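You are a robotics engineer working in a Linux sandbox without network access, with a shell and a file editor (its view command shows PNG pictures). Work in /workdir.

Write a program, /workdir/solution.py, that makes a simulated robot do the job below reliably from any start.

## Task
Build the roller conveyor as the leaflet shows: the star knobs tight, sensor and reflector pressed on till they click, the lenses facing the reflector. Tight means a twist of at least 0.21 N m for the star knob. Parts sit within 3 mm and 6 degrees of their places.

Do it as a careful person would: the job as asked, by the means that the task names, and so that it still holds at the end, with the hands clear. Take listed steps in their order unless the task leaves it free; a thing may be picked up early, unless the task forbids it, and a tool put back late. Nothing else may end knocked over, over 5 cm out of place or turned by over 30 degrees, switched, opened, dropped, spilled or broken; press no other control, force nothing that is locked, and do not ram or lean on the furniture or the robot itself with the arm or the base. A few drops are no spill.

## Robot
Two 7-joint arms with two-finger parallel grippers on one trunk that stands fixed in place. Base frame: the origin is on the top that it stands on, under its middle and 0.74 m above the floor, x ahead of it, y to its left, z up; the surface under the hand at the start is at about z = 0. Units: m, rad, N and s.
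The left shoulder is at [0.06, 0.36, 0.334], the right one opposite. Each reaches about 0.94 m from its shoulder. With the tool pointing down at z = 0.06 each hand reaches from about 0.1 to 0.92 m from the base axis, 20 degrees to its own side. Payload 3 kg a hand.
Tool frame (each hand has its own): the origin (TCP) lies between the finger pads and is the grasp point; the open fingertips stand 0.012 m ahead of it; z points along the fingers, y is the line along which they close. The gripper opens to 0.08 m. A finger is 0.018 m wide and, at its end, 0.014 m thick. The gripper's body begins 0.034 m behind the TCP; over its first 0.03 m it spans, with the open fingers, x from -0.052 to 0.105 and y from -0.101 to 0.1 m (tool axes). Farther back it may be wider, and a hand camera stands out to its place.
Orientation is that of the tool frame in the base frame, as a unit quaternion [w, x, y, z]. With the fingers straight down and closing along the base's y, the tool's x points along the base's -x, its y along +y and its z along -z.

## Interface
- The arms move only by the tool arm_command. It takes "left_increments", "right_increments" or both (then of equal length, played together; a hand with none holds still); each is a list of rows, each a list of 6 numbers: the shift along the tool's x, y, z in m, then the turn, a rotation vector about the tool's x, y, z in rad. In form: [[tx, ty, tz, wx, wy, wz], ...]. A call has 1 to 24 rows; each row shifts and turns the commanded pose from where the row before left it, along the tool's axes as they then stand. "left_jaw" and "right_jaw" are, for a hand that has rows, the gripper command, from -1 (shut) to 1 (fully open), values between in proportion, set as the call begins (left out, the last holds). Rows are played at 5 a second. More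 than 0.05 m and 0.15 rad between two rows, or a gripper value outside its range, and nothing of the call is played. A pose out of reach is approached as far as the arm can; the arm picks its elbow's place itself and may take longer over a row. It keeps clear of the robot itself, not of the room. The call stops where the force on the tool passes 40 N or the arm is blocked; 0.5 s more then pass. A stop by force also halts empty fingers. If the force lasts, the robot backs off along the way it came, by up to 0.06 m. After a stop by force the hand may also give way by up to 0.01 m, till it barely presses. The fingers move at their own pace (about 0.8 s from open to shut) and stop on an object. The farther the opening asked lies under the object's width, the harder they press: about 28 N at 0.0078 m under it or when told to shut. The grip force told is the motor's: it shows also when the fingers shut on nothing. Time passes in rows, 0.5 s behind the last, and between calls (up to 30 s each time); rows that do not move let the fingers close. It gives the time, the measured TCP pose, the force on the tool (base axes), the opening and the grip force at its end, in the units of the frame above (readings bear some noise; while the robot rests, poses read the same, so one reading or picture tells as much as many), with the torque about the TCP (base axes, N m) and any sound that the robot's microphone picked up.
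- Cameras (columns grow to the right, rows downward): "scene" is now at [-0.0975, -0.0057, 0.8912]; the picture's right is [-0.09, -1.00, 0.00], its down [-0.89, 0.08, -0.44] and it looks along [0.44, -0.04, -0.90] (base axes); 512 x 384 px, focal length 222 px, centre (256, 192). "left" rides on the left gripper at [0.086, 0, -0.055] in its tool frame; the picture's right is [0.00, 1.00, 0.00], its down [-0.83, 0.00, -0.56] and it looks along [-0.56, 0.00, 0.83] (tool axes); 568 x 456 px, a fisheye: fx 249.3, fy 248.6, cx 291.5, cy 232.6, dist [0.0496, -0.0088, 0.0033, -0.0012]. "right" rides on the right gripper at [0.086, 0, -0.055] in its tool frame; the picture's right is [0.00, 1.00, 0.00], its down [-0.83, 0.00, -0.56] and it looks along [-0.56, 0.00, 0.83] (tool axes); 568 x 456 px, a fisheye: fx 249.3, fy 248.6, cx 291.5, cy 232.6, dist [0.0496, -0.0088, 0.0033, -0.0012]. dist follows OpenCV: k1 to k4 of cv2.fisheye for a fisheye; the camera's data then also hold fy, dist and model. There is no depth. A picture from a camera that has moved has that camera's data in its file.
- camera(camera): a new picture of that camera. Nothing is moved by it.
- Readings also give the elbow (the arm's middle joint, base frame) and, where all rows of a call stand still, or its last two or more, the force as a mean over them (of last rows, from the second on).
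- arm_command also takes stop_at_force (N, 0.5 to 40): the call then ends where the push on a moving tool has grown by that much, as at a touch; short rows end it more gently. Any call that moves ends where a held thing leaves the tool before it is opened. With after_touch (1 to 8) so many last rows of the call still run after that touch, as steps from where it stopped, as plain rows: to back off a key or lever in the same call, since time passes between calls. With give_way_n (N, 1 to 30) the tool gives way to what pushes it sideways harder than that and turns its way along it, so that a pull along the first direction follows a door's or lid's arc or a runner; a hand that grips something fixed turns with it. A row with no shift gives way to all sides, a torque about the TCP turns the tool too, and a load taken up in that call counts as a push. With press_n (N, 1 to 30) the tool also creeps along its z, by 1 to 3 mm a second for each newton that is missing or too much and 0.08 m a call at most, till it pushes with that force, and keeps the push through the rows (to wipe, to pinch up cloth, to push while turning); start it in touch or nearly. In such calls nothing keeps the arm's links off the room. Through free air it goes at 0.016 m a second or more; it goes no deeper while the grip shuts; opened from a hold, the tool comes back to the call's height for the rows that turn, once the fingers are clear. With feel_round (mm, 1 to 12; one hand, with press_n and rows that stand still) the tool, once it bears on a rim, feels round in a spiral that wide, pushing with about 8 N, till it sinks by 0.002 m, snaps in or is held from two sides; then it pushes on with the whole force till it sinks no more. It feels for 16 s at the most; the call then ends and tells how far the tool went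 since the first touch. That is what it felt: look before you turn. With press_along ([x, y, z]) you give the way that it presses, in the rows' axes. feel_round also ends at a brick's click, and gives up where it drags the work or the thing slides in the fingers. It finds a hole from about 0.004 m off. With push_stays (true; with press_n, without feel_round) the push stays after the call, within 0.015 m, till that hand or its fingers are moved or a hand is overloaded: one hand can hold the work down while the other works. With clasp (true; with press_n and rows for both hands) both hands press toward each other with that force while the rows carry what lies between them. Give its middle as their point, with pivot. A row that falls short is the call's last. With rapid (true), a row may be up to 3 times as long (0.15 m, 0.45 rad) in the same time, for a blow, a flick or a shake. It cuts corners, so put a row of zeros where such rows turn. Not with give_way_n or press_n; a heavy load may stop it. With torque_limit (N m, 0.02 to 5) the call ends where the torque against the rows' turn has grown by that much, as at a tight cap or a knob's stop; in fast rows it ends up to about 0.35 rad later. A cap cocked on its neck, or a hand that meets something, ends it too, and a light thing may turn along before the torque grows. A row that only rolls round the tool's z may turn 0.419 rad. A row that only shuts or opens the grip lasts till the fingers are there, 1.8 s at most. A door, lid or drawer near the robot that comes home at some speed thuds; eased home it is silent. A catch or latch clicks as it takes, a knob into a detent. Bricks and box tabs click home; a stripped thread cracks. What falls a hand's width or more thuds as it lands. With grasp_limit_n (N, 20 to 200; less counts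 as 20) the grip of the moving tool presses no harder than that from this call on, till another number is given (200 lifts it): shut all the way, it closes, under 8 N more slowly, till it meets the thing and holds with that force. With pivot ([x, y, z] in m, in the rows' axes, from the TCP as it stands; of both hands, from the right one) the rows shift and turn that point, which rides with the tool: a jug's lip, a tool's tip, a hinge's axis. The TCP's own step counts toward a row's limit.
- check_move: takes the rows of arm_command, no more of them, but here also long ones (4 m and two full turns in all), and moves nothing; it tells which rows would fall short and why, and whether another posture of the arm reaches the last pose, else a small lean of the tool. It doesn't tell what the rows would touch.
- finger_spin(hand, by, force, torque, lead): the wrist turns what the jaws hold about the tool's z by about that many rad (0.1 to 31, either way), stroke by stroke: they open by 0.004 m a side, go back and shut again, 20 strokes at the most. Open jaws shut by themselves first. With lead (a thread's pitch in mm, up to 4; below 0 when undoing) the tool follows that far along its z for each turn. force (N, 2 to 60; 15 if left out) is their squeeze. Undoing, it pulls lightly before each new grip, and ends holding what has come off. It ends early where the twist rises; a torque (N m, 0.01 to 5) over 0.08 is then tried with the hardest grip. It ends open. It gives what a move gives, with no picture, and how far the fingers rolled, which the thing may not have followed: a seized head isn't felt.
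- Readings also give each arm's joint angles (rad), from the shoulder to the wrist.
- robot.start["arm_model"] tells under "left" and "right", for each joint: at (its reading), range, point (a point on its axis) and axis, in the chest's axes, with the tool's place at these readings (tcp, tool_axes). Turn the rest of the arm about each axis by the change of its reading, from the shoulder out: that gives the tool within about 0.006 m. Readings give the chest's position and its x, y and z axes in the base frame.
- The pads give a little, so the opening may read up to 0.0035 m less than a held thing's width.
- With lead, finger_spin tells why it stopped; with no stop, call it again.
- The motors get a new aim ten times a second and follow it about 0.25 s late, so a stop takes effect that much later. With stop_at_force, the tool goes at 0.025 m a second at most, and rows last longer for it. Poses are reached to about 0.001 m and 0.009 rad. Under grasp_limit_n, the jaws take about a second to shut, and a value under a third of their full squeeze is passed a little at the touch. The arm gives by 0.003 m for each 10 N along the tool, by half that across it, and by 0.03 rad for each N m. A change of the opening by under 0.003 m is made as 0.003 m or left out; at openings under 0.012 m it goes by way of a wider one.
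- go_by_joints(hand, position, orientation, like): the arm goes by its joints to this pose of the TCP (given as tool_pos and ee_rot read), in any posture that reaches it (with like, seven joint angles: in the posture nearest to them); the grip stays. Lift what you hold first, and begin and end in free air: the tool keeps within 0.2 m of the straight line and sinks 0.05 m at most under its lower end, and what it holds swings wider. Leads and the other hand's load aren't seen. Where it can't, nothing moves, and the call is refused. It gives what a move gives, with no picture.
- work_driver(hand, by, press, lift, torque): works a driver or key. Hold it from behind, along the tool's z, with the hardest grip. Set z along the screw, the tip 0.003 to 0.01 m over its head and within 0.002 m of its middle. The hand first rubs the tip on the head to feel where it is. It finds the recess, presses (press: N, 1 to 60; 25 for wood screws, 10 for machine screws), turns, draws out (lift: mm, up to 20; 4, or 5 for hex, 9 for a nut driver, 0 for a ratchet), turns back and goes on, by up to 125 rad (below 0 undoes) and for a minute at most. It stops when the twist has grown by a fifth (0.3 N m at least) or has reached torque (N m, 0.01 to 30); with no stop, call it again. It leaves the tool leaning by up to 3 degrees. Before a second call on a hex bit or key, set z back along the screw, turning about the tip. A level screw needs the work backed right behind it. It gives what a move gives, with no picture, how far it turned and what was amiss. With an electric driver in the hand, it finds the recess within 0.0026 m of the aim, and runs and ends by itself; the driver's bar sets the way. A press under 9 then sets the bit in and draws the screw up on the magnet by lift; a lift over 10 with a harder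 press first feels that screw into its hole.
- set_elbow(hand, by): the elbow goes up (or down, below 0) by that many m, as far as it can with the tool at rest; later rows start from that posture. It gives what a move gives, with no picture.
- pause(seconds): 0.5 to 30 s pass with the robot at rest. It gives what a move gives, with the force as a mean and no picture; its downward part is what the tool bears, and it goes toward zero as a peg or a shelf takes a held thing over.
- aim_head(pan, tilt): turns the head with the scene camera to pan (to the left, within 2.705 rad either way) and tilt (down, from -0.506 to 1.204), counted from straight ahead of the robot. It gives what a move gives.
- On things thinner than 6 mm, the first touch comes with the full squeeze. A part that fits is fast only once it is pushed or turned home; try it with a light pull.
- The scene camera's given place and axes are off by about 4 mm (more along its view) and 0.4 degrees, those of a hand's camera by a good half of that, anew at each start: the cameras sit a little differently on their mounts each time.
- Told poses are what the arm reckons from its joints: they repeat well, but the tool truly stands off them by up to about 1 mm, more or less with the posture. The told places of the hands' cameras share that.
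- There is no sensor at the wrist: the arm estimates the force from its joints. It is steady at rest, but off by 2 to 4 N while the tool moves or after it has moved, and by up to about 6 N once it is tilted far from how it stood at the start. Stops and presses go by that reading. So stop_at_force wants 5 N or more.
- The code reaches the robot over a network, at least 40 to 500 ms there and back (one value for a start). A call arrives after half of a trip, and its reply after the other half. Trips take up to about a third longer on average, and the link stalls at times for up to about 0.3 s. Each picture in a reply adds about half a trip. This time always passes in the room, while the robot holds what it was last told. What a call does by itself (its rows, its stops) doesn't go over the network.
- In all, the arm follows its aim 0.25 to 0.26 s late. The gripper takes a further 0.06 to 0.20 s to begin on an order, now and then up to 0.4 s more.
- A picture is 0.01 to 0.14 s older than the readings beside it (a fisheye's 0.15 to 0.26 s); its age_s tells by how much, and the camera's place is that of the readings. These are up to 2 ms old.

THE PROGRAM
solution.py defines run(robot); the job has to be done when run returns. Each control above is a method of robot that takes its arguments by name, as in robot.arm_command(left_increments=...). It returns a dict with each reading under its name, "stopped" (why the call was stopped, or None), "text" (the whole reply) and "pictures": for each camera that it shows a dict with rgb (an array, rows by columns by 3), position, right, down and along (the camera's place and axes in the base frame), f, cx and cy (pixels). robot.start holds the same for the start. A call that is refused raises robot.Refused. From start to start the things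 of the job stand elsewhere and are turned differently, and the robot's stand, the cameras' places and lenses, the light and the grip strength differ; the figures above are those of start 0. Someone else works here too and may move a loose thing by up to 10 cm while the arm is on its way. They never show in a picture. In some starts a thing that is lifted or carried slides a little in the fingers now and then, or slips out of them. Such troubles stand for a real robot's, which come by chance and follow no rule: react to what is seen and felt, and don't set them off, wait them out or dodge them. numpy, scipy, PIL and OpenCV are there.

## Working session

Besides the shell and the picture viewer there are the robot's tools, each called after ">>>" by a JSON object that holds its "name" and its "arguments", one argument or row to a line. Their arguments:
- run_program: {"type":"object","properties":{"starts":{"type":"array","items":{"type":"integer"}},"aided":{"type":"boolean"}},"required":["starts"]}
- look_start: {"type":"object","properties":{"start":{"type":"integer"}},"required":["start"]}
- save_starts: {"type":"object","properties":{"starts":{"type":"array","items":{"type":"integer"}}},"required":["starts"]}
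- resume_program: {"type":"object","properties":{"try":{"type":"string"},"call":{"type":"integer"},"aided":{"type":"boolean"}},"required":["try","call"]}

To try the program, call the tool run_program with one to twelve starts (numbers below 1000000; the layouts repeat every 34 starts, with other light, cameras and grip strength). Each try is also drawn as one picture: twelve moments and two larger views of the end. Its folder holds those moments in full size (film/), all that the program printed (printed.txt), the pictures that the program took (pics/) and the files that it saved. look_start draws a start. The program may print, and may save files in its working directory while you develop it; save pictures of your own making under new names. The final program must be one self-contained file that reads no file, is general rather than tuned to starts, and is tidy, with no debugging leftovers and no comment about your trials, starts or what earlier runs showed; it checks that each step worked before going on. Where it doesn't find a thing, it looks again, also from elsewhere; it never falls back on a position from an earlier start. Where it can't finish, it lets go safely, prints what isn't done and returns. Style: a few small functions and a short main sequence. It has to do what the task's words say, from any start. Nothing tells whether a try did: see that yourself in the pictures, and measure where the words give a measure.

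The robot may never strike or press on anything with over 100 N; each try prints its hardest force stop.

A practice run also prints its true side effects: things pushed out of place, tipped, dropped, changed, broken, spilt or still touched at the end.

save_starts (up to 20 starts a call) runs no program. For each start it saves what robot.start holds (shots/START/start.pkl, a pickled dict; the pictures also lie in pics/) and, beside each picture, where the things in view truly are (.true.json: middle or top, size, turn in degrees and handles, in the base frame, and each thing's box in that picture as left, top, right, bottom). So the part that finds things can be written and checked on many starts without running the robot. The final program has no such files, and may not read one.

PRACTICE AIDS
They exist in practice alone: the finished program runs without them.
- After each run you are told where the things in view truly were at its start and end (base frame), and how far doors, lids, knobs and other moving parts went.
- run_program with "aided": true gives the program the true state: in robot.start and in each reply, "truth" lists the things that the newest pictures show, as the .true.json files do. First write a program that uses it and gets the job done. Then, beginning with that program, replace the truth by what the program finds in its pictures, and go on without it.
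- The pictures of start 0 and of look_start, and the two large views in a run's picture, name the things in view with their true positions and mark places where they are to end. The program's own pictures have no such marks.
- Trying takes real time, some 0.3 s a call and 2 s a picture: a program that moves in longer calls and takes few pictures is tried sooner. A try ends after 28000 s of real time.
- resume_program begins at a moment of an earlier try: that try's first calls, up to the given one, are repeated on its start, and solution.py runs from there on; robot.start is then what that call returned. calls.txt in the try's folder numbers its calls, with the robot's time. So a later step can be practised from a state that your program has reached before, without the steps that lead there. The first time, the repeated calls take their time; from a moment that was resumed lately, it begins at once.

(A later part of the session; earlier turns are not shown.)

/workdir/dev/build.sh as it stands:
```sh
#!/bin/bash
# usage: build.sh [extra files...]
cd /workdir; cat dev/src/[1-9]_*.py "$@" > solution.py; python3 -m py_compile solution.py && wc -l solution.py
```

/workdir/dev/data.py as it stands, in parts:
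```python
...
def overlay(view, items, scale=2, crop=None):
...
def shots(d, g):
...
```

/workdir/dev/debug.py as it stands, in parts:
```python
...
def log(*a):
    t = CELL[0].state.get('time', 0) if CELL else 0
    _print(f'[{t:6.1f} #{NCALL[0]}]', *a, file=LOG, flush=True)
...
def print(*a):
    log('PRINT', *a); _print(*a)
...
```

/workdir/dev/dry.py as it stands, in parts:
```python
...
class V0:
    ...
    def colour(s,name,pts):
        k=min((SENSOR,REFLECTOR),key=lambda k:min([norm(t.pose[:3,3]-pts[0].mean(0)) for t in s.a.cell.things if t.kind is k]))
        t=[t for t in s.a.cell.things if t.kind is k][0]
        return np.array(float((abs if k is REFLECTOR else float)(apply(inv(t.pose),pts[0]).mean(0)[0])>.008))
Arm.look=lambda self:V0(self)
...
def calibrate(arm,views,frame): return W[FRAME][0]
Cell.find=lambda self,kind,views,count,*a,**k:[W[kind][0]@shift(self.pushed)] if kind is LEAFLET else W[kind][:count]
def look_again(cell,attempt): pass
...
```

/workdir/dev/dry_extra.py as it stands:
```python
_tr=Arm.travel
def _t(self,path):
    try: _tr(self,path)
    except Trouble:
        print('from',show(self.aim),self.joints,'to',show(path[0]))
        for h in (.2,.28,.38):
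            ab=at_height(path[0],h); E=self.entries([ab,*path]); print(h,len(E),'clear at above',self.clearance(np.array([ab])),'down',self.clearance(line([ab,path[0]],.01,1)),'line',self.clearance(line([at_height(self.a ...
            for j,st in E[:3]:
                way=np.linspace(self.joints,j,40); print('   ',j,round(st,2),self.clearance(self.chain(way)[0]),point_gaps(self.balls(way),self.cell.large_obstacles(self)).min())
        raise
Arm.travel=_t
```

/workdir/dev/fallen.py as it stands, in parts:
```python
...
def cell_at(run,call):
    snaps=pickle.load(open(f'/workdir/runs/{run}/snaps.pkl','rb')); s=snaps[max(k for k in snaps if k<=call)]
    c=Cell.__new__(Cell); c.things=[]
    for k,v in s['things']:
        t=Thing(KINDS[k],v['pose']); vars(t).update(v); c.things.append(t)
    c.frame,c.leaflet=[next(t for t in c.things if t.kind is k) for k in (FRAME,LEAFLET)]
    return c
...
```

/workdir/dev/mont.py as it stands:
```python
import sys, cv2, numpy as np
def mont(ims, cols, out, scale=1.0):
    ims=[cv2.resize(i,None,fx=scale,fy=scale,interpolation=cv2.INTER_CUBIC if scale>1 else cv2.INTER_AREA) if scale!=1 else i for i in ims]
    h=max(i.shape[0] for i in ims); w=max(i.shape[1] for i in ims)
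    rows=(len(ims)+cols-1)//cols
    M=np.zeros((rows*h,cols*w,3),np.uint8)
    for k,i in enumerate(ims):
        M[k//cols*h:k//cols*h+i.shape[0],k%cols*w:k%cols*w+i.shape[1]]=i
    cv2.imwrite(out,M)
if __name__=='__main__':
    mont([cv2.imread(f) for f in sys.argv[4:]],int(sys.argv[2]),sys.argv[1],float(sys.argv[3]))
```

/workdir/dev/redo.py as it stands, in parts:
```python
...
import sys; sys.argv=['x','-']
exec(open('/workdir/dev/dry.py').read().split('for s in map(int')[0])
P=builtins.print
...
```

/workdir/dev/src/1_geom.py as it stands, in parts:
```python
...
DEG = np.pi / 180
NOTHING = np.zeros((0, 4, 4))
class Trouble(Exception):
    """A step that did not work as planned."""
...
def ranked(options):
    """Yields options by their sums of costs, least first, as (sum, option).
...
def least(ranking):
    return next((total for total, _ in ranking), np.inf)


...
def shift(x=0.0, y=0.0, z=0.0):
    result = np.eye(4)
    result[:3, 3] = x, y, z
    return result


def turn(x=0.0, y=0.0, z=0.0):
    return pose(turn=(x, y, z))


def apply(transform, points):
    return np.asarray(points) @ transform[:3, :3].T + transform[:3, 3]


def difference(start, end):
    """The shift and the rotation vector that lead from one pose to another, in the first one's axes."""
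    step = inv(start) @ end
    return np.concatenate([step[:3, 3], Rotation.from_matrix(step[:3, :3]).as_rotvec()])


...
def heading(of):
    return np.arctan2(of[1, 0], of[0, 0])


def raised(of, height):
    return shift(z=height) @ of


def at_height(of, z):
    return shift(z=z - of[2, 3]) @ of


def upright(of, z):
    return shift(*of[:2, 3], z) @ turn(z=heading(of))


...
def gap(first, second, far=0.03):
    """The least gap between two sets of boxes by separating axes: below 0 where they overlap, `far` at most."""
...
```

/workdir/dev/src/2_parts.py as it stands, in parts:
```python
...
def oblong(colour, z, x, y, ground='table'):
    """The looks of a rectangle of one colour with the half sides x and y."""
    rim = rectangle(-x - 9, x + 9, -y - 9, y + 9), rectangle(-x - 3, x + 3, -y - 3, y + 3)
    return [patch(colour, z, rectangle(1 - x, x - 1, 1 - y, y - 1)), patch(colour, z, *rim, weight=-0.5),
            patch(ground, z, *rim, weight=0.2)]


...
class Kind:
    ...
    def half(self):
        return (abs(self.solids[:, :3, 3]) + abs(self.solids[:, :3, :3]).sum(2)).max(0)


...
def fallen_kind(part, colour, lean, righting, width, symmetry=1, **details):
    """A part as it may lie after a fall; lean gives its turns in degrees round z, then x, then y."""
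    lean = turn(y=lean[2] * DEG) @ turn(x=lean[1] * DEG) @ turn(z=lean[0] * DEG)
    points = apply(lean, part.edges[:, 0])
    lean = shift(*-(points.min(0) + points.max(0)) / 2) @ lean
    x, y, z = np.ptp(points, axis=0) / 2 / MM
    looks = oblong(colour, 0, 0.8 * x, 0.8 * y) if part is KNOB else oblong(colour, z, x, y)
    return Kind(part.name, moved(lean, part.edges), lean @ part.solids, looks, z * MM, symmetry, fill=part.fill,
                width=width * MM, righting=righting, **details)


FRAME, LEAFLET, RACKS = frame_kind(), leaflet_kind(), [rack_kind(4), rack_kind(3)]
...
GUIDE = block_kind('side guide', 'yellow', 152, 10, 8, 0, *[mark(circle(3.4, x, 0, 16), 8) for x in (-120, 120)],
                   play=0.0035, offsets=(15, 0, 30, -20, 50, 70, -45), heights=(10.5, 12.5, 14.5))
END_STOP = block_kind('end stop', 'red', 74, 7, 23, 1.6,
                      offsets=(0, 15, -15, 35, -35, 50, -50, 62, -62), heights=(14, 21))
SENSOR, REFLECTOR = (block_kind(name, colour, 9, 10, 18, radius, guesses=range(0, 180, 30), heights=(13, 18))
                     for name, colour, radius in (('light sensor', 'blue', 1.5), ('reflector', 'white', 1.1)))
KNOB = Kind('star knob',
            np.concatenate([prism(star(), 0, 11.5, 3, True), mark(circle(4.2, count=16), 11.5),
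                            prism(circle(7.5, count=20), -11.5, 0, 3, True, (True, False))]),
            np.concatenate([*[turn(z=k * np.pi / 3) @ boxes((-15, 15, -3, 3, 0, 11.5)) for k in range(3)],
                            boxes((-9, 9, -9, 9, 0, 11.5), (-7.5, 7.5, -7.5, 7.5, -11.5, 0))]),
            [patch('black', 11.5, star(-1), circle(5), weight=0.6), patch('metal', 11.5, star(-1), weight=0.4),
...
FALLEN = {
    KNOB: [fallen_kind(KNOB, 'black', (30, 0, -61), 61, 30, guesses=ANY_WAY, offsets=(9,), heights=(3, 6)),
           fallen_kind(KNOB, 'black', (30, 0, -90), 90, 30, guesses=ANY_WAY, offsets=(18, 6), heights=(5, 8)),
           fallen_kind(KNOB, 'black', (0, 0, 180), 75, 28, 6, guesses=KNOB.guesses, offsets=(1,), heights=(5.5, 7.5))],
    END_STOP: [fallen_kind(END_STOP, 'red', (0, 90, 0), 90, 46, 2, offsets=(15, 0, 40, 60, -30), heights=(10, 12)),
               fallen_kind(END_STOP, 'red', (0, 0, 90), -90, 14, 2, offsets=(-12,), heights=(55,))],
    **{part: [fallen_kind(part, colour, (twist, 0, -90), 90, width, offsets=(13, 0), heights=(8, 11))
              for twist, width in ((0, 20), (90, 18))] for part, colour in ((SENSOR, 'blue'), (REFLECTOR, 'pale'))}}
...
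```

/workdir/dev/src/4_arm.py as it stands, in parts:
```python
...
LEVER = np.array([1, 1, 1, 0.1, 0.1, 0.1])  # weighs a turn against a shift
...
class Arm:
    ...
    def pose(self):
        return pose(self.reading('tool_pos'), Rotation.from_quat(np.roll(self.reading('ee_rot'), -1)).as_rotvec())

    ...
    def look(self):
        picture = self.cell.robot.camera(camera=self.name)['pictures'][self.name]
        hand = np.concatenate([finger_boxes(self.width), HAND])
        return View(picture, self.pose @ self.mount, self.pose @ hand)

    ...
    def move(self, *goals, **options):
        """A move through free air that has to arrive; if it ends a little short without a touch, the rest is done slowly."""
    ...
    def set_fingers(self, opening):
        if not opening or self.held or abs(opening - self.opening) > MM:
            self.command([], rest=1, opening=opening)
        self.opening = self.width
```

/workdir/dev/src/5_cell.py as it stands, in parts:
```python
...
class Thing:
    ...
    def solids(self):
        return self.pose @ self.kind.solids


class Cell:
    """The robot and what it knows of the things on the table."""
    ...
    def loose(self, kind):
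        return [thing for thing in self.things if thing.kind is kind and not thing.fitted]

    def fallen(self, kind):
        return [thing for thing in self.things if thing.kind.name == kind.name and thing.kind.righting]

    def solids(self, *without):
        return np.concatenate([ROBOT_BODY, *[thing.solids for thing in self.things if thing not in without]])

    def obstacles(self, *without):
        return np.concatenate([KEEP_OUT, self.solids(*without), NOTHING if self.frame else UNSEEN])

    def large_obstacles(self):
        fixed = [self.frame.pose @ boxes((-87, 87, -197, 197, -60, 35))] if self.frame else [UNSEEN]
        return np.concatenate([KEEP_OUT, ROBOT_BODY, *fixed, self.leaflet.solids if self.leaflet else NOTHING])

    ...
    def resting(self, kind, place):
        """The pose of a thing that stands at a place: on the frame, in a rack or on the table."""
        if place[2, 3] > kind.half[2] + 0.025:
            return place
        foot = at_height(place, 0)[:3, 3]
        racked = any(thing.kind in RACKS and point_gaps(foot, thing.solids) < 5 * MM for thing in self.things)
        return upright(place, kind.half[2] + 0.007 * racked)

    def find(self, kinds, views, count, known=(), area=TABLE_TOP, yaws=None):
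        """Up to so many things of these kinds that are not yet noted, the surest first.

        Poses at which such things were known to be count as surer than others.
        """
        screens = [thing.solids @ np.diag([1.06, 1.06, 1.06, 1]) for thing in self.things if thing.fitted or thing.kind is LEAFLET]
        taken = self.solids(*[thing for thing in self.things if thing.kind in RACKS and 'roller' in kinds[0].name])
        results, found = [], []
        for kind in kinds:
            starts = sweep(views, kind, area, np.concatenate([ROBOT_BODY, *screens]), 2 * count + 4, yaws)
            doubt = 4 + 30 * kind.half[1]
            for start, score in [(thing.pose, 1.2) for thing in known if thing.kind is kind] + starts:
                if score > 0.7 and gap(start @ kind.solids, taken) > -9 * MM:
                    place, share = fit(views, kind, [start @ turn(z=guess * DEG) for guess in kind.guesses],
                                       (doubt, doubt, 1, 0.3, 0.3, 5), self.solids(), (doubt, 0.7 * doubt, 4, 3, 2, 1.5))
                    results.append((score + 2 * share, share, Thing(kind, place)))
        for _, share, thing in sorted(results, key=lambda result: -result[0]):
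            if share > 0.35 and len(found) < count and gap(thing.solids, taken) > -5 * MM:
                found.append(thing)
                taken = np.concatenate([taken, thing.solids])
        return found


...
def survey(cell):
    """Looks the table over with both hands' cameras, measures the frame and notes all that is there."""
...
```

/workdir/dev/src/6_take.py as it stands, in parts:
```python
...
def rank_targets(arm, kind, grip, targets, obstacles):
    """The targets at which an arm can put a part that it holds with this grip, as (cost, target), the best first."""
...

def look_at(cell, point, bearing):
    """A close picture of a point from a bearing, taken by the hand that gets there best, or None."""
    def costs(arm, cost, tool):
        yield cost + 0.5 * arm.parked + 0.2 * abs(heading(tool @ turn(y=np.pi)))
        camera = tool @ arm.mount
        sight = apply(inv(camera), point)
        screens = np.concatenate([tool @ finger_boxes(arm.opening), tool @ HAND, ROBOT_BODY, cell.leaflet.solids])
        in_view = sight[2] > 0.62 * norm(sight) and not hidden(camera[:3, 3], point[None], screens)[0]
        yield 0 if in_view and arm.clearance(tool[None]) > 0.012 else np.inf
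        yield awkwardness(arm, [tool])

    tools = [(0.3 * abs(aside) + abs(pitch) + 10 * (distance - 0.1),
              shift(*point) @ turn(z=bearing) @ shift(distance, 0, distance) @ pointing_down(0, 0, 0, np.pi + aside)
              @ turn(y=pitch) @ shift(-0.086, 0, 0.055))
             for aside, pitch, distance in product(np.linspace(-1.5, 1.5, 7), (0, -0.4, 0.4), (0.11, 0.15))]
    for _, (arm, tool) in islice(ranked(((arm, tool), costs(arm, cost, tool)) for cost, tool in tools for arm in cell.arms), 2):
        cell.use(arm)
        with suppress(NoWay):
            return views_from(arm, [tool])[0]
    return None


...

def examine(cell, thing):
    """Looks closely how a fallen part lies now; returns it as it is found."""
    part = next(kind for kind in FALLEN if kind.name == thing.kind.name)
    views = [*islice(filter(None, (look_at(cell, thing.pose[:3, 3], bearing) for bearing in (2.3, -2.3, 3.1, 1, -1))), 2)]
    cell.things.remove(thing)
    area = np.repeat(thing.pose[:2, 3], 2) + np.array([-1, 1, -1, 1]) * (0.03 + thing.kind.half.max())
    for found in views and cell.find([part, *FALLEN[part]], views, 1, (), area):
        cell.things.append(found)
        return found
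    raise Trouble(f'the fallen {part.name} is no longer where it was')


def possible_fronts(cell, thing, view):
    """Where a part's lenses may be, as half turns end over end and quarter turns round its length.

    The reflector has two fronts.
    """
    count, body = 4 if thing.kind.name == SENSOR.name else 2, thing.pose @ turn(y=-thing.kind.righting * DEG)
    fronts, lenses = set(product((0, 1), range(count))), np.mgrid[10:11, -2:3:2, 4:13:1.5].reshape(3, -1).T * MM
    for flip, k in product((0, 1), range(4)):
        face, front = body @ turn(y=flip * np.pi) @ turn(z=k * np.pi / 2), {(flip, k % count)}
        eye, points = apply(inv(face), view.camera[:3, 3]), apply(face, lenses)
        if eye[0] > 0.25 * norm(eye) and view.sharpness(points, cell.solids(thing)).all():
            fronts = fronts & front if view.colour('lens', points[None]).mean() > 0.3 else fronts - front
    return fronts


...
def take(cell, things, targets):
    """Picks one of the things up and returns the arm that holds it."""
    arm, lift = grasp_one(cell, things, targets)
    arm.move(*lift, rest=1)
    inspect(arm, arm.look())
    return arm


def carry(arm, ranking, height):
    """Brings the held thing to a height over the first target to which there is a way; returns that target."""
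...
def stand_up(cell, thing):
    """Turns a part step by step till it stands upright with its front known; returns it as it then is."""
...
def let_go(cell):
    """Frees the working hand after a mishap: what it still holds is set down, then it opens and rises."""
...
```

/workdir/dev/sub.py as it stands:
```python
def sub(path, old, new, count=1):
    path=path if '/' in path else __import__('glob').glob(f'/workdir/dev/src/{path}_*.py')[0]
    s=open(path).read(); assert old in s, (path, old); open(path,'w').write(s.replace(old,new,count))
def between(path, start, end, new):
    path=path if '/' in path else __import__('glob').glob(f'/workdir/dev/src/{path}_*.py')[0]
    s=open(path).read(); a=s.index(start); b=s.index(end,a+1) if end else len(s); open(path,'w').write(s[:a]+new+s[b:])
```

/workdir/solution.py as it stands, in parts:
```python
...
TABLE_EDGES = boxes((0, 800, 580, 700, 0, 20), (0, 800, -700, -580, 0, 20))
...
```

```bash
cd /workdir; cat > /tmp/d.py <<'E'
import sys; sys.argv=['x']; __name__='m'
exec(open('/workdir/dev/fallen.py').read())
from mont import mont
ims=[]
_fit=fit
def fit(views,kind,starts,*a):
    r=_fit(views,kind,starts,*a); FITS.append((kind,starts[0],r)); return r
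_sw=sweep
def sweep(views,kind,*a):
    r=_sw(views,kind,*a); print('   sweep',kind.righting,kind.width,[(np.round((p[:2,3]-P[:2])*1e3).tolist(),round(float(s),2)) for p,s in r[:2]]); return r
for run,which in (('031_start8',(2,4)),('031_start10',(3,)),('031_start25',(1,2,4)),('031_start31',(2,5))):
    V,st=shots('runs/'+run,globals()); L=open(f'runs/{run}/log.txt').read()
    for i,m in enumerate(re.finditer(r'#(\d+)\] PRINT close (.*) (\d+) \[(.*)\]',L)):
        if i not in which: continue
        c=cell_at(run,int(m.group(1))); P=p=np.array(m.group(4).split(),float)/1000; n=int(m.group(3)); FITS=[]
        c.things=[t for t in c.things if not (t.kind.name==m.group(2) and norm(t.pose[:3,3]-p)<.002)]
        part=next(k for k in FALLEN if k.name==m.group(2)); t=Thing(FALLEN[part][0],shift(*p)); c.things.append(t)
        it=iter(V[n+1:n+3]); look_at=lambda *a:next(it,None); print(run,m.group(2),p*1e3)
        try: t=examine(c,t)
        except Trouble as e: pass
        print('   fits',[(k.righting,round(float(r[1]),2),np.round((r[0][:3,3]-p)*1e3).tolist()) for k,s,r in FITS])
        best=max(FITS,key=lambda f:f[2][1]) if FITS else None
        for v in V[n+1:n+3]: ims.append(overlay(v,[(best[0].edges,best[2][0],NOTHING)] if best else [],2,(p,45)))
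mont(ims,8,'v/a.png')
E
OMP_NUM_THREADS=2 python3 /tmp/d.py
```

```text
031_start8 reflector [532. 545.   9.]
   sweep 0 0.02 [([2.0, 28.0], 0.62), ([4.0, -16.0], 0.44)]
   sweep 90 0.02 [([6.0, 10.0], 0.87), ([-24.0, -48.0], 0.27)]
   sweep 90 0.018000000000000002 [([6.0, 12.0], 0.83), ([-24.0, -48.0], 0.3)]
   fits [(90, 0.16, [5.0, 11.0, -1.0]), (90, 0.19, [6.0, 12.0, 3.0])]
031_start8 star knob [361. 435.  12.]
   sweep 0 0.028 [([-3.0, -17.0], 0.72), ([-1.0, 13.0], 0.68)]
   sweep 61 0.03 [([-1.0, 1.0], 0.97), ([13.0, -47.0], 0.22)]
   sweep 90 0.03 [([1.0, -7.0], 0.99), ([29.0, 39.0], 0.24)]
   sweep 75 0.028 [([1.0, -7.0], 1.02), ([27.0, 43.0], 0.23)]
   fits [(0, 0.17, [-3.0, -18.0, -1.0]), (61, 0.25, [-1.0, 2.0, 1.0]), (90, 0.24, [2.0, -7.0, 1.0]), (75, 0.3, [-0.0, -5.0, -1.0])]
031_start10 star knob [406. 510.  14.]
   sweep 0 0.028 [([1.0, 5.0], 0.77), ([47.0, 11.0], 0.39)]
   sweep 61 0.03 [([3.0, 1.0], 1.02), ([47.0, -17.0], 0.25)]
   sweep 90 0.03 [([3.0, 3.0], 1.03), ([47.0, -21.0], 0.26)]
   sweep 75 0.028 [([1.0, 3.0], 0.98), ([-47.0, 41.0], 0.21)]
   fits [(0, 0.24, [1.0, 3.0, -1.0]), (61, 0.24, [2.0, -0.0, 2.0]), (90, 0.3, [1.0, 3.0, -1.0]), (75, 0.22, [2.0, 3.0, -2.0])]
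031_start25 light sensor [394. -26.   9.]
   sweep 0 0.02 [([6.0, 26.0], 0.84), ([-4.0, -30.0], 0.72)]
   sweep 90 0.02 [([6.0, -6.0], 0.82), ([42.0, -2.0], 0.2)]
   sweep 90 0.018000000000000002 [([6.0, -8.0], 0.79), ([-48.0, -28.0], 0.21)]
   fits [(0, 0.17, [3.0, 28.0, 9.0]), (0, 0.19, [-2.0, -30.0, 8.0]), (90, 0.36, [5.0, -8.0, 1.0]), (90, 0.33, [6.0, -9.0, -0.0])]
031_start25 reflector [ 338. -455.    9.]
   sweep 0 0.02 [([-26.0, -18.0], 0.39), ([-48.0, -48.0], 0.26)]
   sweep 90 0.02 [([-32.0, -48.0], 0.53), ([4.0, 42.0], 0.26)]
   sweep 90 0.018000000000000002 [([-30.0, -48.0], 0.51), ([6.0, 40.0], 0.27)]
   fits []
031_start25 star knob [453.  87.  13.]
   sweep 0 0.028 [([-1.0, -13.0], 0.81), ([-3.0, 17.0], 0.74)]
   sweep 61 0.03 [([1.0, -3.0], 0.97), ([45.0, -47.0], 0.31)]
   sweep 90 0.03 [([1.0, -5.0], 0.98), ([33.0, -47.0], 0.32)]
   sweep 75 0.028 [([1.0, -1.0], 0.96), ([37.0, -47.0], 0.31)]
   fits [(0, 0.19, [-1.0, -13.0, 1.0]), (0, 0.16, [-3.0, 18.0, -3.0]), (61, 0.33, [0.0, 1.0, 1.0]), (90, 0.19, [1.0, -8.0, 2.0]), (75, 0.22, [-1.0, -3.0, -1.0])]
031_start31 reflector [400.  95.   9.]
   sweep 0 0.02 [([-4.0, 30.0], 0.68), ([-6.0, -10.0], 0.47)]
   sweep 90 0.02 [([-2.0, 14.0], 0.84), ([34.0, 36.0], 0.2)]
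   sweep 90 0.018000000000000002 [([-2.0, 16.0], 0.8), ([36.0, 48.0], 0.2)]
   fits [(90, 0.39, [-2.0, 13.0, -2.0]), (90, 0.24, [-1.0, 16.0, 1.0])]
031_start31 star knob [ 311. -341.   12.]
   sweep 0 0.028 [([-5.0, -7.0], 0.75), ([-47.0, -33.0], 0.3)]
   sweep 61 0.03 [([-3.0, 5.0], 0.96), ([47.0, 47.0], 0.2)]
   sweep 90 0.03 [([1.0, 5.0], 0.95), ([47.0, 47.0], 0.2)]
   sweep 75 0.028 [([-1.0, 1.0], 0.95), ([47.0, 47.0], 0.2)]
   fits [(0, 0.13, [-5.0, -6.0, -1.0]), (61, 0.54, [-1.0, 1.0, 4.0]), (90, 0.19, [2.0, 5.0, 2.0]), (75, 0.21, [-2.0, 1.0, 0.0])]
```

View /workdir/v/a.png

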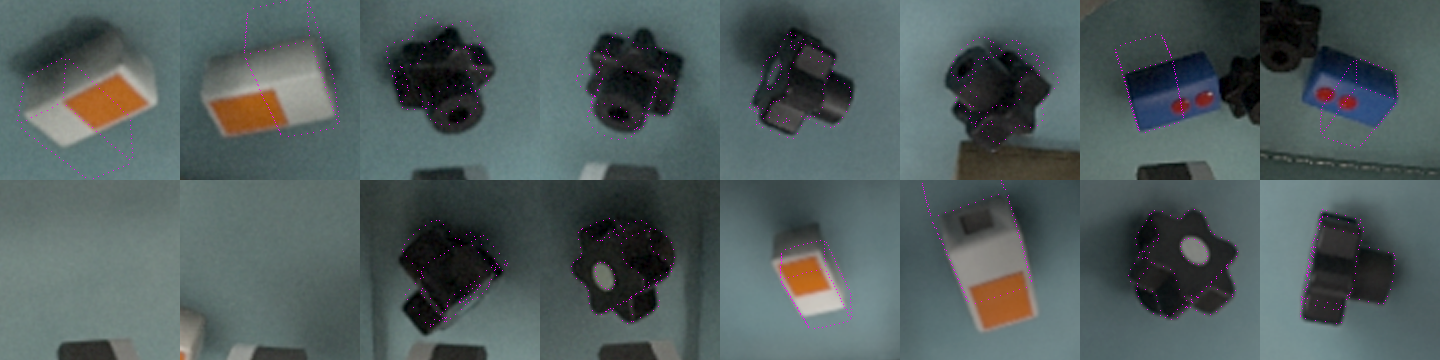

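```bash
cd /workdir; PYTHONPATH=dev python3 - <<'E'
from sub import *
sub('5',"""            doubt = 4 + 30 * kind.half[1]
""","""            doubt = 4 + 30 * kind.half[1] + 8 * bool(kind.righting)
""")
sub('5',"(doubt, 0.7 * doubt, 4, 3, 2, 1.5))","(doubt, 0.7 * doubt, *[6] * (doubt > 12), 4, 3, 2, 1.5))")
sub('2',"fallen_kind(part, colour, (twist, 0, -90), 90, width, offsets=(13, 0), heights=(8, 11))","fallen_kind(part, colour, (twist, 0, -90), 90, width, guesses=range(0, 180, 30), offsets=(13, 0), heights=(8, 11))")
E
OMP_NUM_THREADS=2 python3 /tmp/d.py | grep -v sweep
```

```text
031_start8 reflector [532. 545.   9.]Traceback (most recent call last):
  File "/tmp/d.py", line 19, in <module>
    try: t=examine(c,t)
           ~~~~~~~^^^^^
  File "<string>", line 1233, in examine
  File "<string>", line 975, in find
TypeError: can't multiply sequence by non-int of type 'numpy.bool'
```

View /workdir/v/a.png

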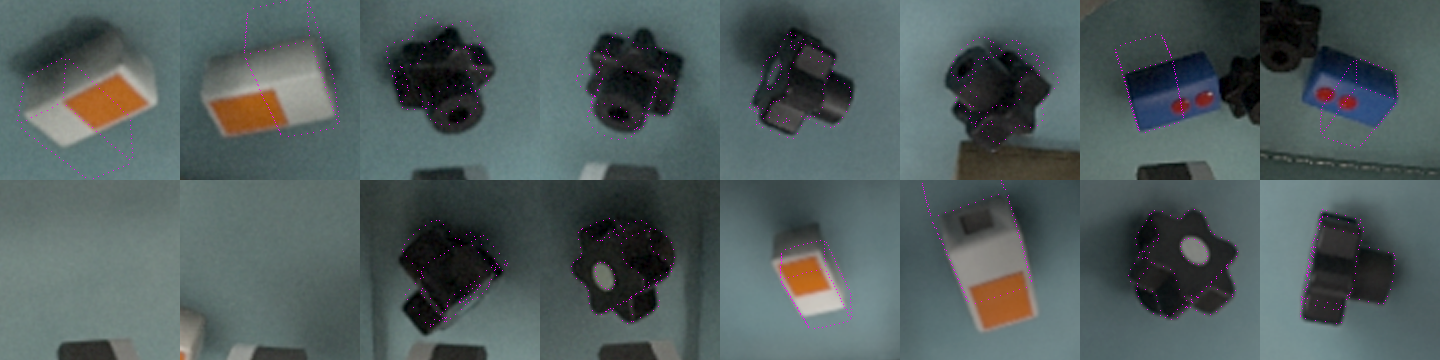

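```bash
cd /workdir; PYTHONPATH=dev python3 - <<'E'
from sub import *
sub('5',"""            doubt = 4 + 30 * kind.half[1] + 8 * bool(kind.righting)
""","""            doubt = 4 + 30 * kind.half[1]
            reaches = (10, 8, 6) if kind.righting else (doubt, 0.7 * doubt)
""")
sub('5',"(doubt, 0.7 * doubt, *[6] * (doubt > 12), 4, 3, 2, 1.5))","(*reaches, 4, 3, 2, 1.5))")
sub('2',"    looks = oblong(colour, 0, 0.8 * x, 0.8 * y) if part is KNOB else oblong(colour, z, x, y)\n","    looks = oblong(colour, max(z - 18, 0), part.fill * x, part.fill * y)\n")
E
OMP_NUM_THREADS=2 python3 /tmp/d.py | grep -v sweep
```

```text
031_start8 reflector [532. 545.   9.]
   fits [(90, 0.32, [10.0, 6.0, -0.0]), (90, 0.28, [9.0, 7.0, -4.0])]
031_start8 star knob [361. 435.  12.]
   fits [(0, 0.17, [-3.0, -18.0, -1.0]), (61, 0.27, [-1.0, -2.0, 1.0]), (90, 0.27, [0.0, -6.0, -1.0]), (75, 0.34, [0.0, -2.0, -3.0])]
031_start10 star knob [406. 510.  14.]
   fits [(0, 0.24, [1.0, 3.0, -1.0]), (61, 0.26, [2.0, 2.0, 3.0]), (90, 0.56, [0.0, -1.0, -0.0]), (75, 0.2, [0.0, 4.0, -2.0])]
031_start25 light sensor [394. -26.   9.]
   fits [(0, 0.17, [3.0, 28.0, 9.0]), (0, 0.19, [-2.0, -30.0, 8.0]), (90, 0.8, [-0.0, 2.0, 1.0]), (90, 0.32, [9.0, -2.0, 0.0])]
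031_start25 reflector [ 338. -455.    9.]
   fits []
031_start25 star knob [453.  87.  13.]
   fits [(0, 0.19, [-1.0, -13.0, 1.0]), (0, 0.16, [-3.0, 18.0, -3.0]), (61, 0.47, [-0.0, 3.0, 3.0]), (90, 0.19, [-0.0, -8.0, 0.0]), (75, 0.21, [-1.0, -3.0, -1.0])]
031_start31 reflector [400.  95.   9.]
   fits [(90, 0.58, [0.0, 1.0, -0.0]), (90, 0.44, [0.0, 3.0, 0.0])]
031_start31 star knob [ 311. -341.   12.]
   fits [(0, 0.13, [-5.0, -6.0, -1.0]), (61, 0.56, [-1.0, 1.0, 5.0]), (90, 0.18, [0.0, 6.0, -1.0]), (75, 0.21, [-2.0, 1.0, 0.0])]
```

View /workdir/v/a.png

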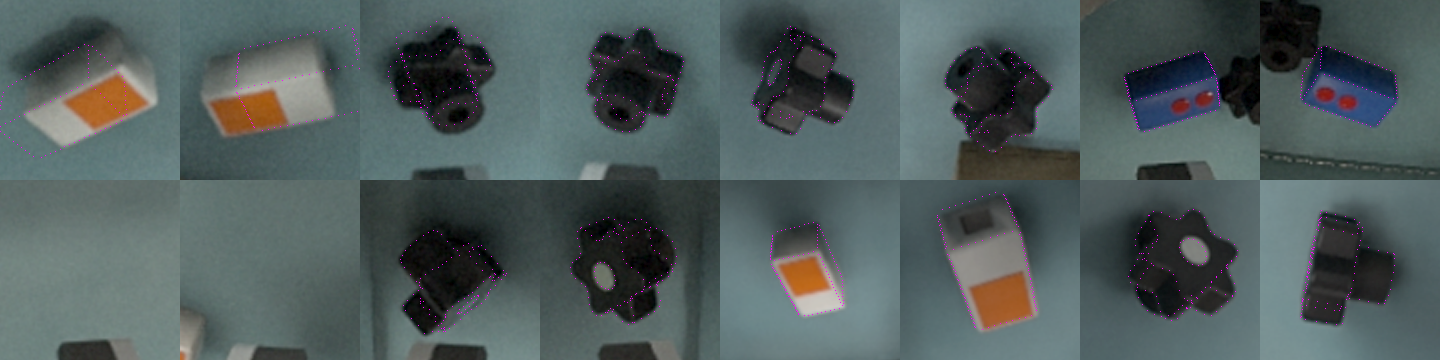

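```bash
cd /workdir; PYTHONPATH=dev python3 - <<'E'
from sub import *
between('6',"def examine","def possible_fronts",'''def examine(cell, thing):
    """Looks closely how a fallen part lies now; returns it as it is found."""
    part, point = next(kind for kind in FALLEN if kind.name == thing.kind.name), thing.pose[:3, 3]
    sights = (3.1, 0.1), (2.3, 1), (-2.3, 1), (1, 1), (-1, 1)
    views = [*islice(filter(None, (look_at(cell, point, *sight) for sight in sights)), 3)]
    cell.things.remove(thing)
    kinds, area = [part, *FALLEN[part]], np.repeat(point[:2], 2) + np.array([-1, 1, -1, 1]) * (0.03 + part.half.max())
    for found in views and cell.find(kinds, views, 1, [Thing(kind, cell.resting(kind, at_height(thing.pose, 0))) for kind in kinds], area):
        cell.things.append(found)
        return found
    raise Trouble(f'the fallen {part.name} is no longer where it was')


''')
sub('6','''def look_at(cell, point, bearing):
    """A close picture of a point from a bearing, taken by the hand that gets there best, or None."""''','''def look_at(cell, point, bearing, slant=1):
    """A close picture of a point from a bearing (slant 0: from above) by the hand that gets there best, or None."""''')
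sub('6',"shift(distance, 0, distance) @ pointing_down","shift(slant * distance, 0, distance) @ pointing_down")
sub('/workdir/dev/fallen.py',"t=Thing(FALLEN[part][0],shift(*p))","t=Thing(FALLEN[part][0],shift(*p+np.random.default_rng(n).normal(0,.0015,3))@turn(z=n))")
sub('/workdir/dev/fallen.py',"it=iter(V[n+1:n+3])","it=iter(V[n:n+3])")
E
export OMP_NUM_THREADS=1; (python3 dev/fallen.py 031_start3 031_start8 031_start10 > /tmp/o1 2>&1 &  python3 dev/fallen.py 031_start21 031_start25 031_start31 > /tmp/o2 2>&1; wait; cat /tmp/o1 /tmp/o2)
```

```text
031_start3 over r knob 0/0 d1 | r knob 0/0 d2 | r knob 0/0 d1 | r knob 0/0 d2 | sensor 90/90 d1 | lector 90/90 d2 | d stop 90/90 d2 31s
  close d stop 90/90 d1  close sensor 90/90 d1
031_start8 over r knob 0/0 d2 | r knob 90/90 d1 | r knob 90/90 d1 | r knob 180/180 d1 | sensor 90/90 d1 | lector 90/90 d0 | d stop 90/90 d1 31s
  close **d stop 90/90 d6  close sensor 90/90 d1  close lector 90/90 d1  close r knob 90/90 d1  close r knob 180/180 d1  close r knob 90/90 d1
031_start10 over r knob 0/0 d3 | r knob 180/180 d1 | r knob 90/90 d1 | r knob 90/90 d2 | sensor 0/180 d1 | **lector 0/140 d278 | d stop 90/90 d1 30s
  close d stop 90/90 d1  close sensor 0/180 d1  close ** reflector [453. -12.  25.]  close r knob 90/90 d1  close r knob 90/90 d1  close r knob 90/90 d0
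  close ** end stop [699. 173.   9.]  close sensor 90/90 d1
031_start25 over r knob 0/0 d3 | r knob 180/180 d2 | r knob 60/61 d3 | sensor 90/90 d1 | lector 90/90 d1 | d stop 90/90 d1 29s
  close d stop 90/90 d1  close sensor 90/90 d2  close ** reflector [ 338. -455.    9.]  close ** star knob [364.  -2.  12.]  close r knob 60/61 d5  close r knob 180/180 d1
031_start31 over r knob 0/0 d0 | r knob 180/180 d1 | r knob 0/0 d1 | r knob 60/60 d3 | sensor 90/90 d0 | lector 90/90 d1 | d stop 90/90 d2 29s
  close **d stop 90/90 d6  close sensor 90/90 d1  close lector 90/90 d2  close r knob 0/0 d0  close r knob 180/180 d1  close r knob 60/60 d4
```

```bash
cd /workdir; PYTHONPATH=dev python3 - <<'E'
from sub import *
sub('/workdir/dev/dry.py',"Cell.find=lambda self,kind,views,count,*a,**k:[W[kind][0]@shift(self.pushed)] if kind is LEAFLET else W[kind][:count]","Cell.find=lambda self,kinds,views,count,*a,**k:[Thing(kinds[0],p) for p in ([W[LEAFLET][0]@shift(self.pushed)] if kinds[0] is LEAFLET else W[kinds[0]][:count])]")
sub('/workdir/dev/dry.py',"return np.array(float((abs if k is REFLECTOR else float)(apply(inv(t.pose),pts[0]).mean(0)[0])>.008))","m=apply(inv(t.pose),pts[0]).mean(0); return np.array(float((abs if k is REFLECTOR else float)(m[0])>.008 and m[2]>0))")
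E
cat > dev/m_tumble.py <<'E'


def all_truth(cell):
    return SHOTS[-1]['truth'] or []
def tumble(cell, arm, rng):
    thing, kind = arm.held, arm.held.kind
    now, others = arm.pose @ arm.grip, np.concatenate([cell.solids(thing), cell.large_obstacles()[1:], TABLE_EDGES])
    tip = turn(x=0.75) if kind in (END_STOP, GUIDE) else pose(turn=inv(arm.grip)[:3, 1] * rng.uniform(0.6, 1.1))
    spots = [shift(x, y, rng.uniform(0.075, 0.085) if kind is END_STOP else rng.uniform(0.04, 0.09)) @ turn(z=heading(now) + k * np.pi / 2) @ tip
             for x, y, k in product(np.arange(0.2, 0.6, 0.03), np.arange(-0.48, 0.49, 0.03), range(4))]
    def costs2(spot):
        yield 0.3 * norm(difference(now, spot) * LEVER) + 40 * max(0.28 - np.hypot(spot[0, 3] - 0.06, abs(spot[1, 3]) - 0.36), 0) + 10 * max(abs(spot[1, 3]) - 0.42, 0)
        room = gap(at_height(spot, 0.03) @ kind.solids, others, 0.06)
        yield 20 * (0.06 - room) if room > 0.02 else np.inf
        yield least(rank_targets(arm, kind, arm.grip, [spot], cell.obstacles(thing)))
    spot = carry(arm, islice(ranked((spot, costs2(spot)) for spot in spots), 0, 12, 3), 0.001)
    if spot is None: raise Trouble('no spot')
    arm.held = None
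    arm.set_fingers(0.06)
    arm.move(raised(arm.aim, 0.05), rest=3)
    arm.look()
    c = [t for t in all_truth(cell) if t['name'] == kind.name and norm(np.array(t['centre'][:2]) - spot[:2, 3]) < .2]
    t = min(c, key=lambda t: norm(np.array(t['centre'][:2]) - spot[:2, 3])) if c else None
    thing.pose = shift(*t['centre']) @ turn(z=t['yaw'] * DEG) if t else upright(spot, 0.01)
    log('PRINT fell', kind.name, t and (np.round(np.array(t['centre']) * 1000), t['tilt'], t['yaw']))
def truth_of(thing):
    c = [t for s in SHOTS[-3:][::-1] for t in s['truth'] or [] if t['name'] == thing.kind.name and norm(thing.pose[:3, 3] - t['centre']) < .03]
    return c and (np.round(np.array(c[0]['centre']) * 1000), c[0]['tilt'])
_ex = examine
def examine(cell, thing):
    r = _ex(cell, thing); log('PRINT examined', r.kind.name, r.kind.righting, truth_of(r)); return r
def run(robot):
    cell = Cell(robot); survey(cell); done = []
    rng = np.random.default_rng(int(cell.things[-1].pose[0, 3] * 1e5))
    kinds = (END_STOP, SENSOR, REFLECTOR, KNOB, KNOB)
    for kind in kinds:
        log('STEP', kind.name)
        try:
            arm = take(cell, [t for t in cell.loose(kind) if t not in done], [])
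            done.append(arm.held)
            tumble(cell, arm, rng)
        except Trouble as trouble:
            log('PRINT', trouble); let_go(cell); look_again(cell, 0)
    for t in done: t.pose = raised(t.pose, 0.05)
    log('STEP again', len(SHOTS))
    look_again(cell, 1)
    for kind in kinds[::-1]:
        for attempt in range(3):
            try:
                things = cell.fallen(kind) or (cell.loose(kind) if kind in (SENSOR, REFLECTOR) else [])
                if things:
                    log('STEP up', kind.name)
                    r = stand_up(cell, things[0]); log('PRINT UP', kind.name, truth_of(r))
                break
            except Trouble as trouble:
                log('PRINT', trouble); let_go(cell); look_again(cell, attempt)
E
dev/build.sh dev/m_tumble.py dev/debug.py; OMP_NUM_THREADS=1 python3 dev/dry.py - 22; (OMP_NUM_THREADS=1 nohup python3 dev/dry.py - 2 18 21 27 5 7 31 > /tmp/dry/c.txt 2>&1 &)
```

```text
1885 solution.py
22 ok sim658s real57s calls321 push0 
```

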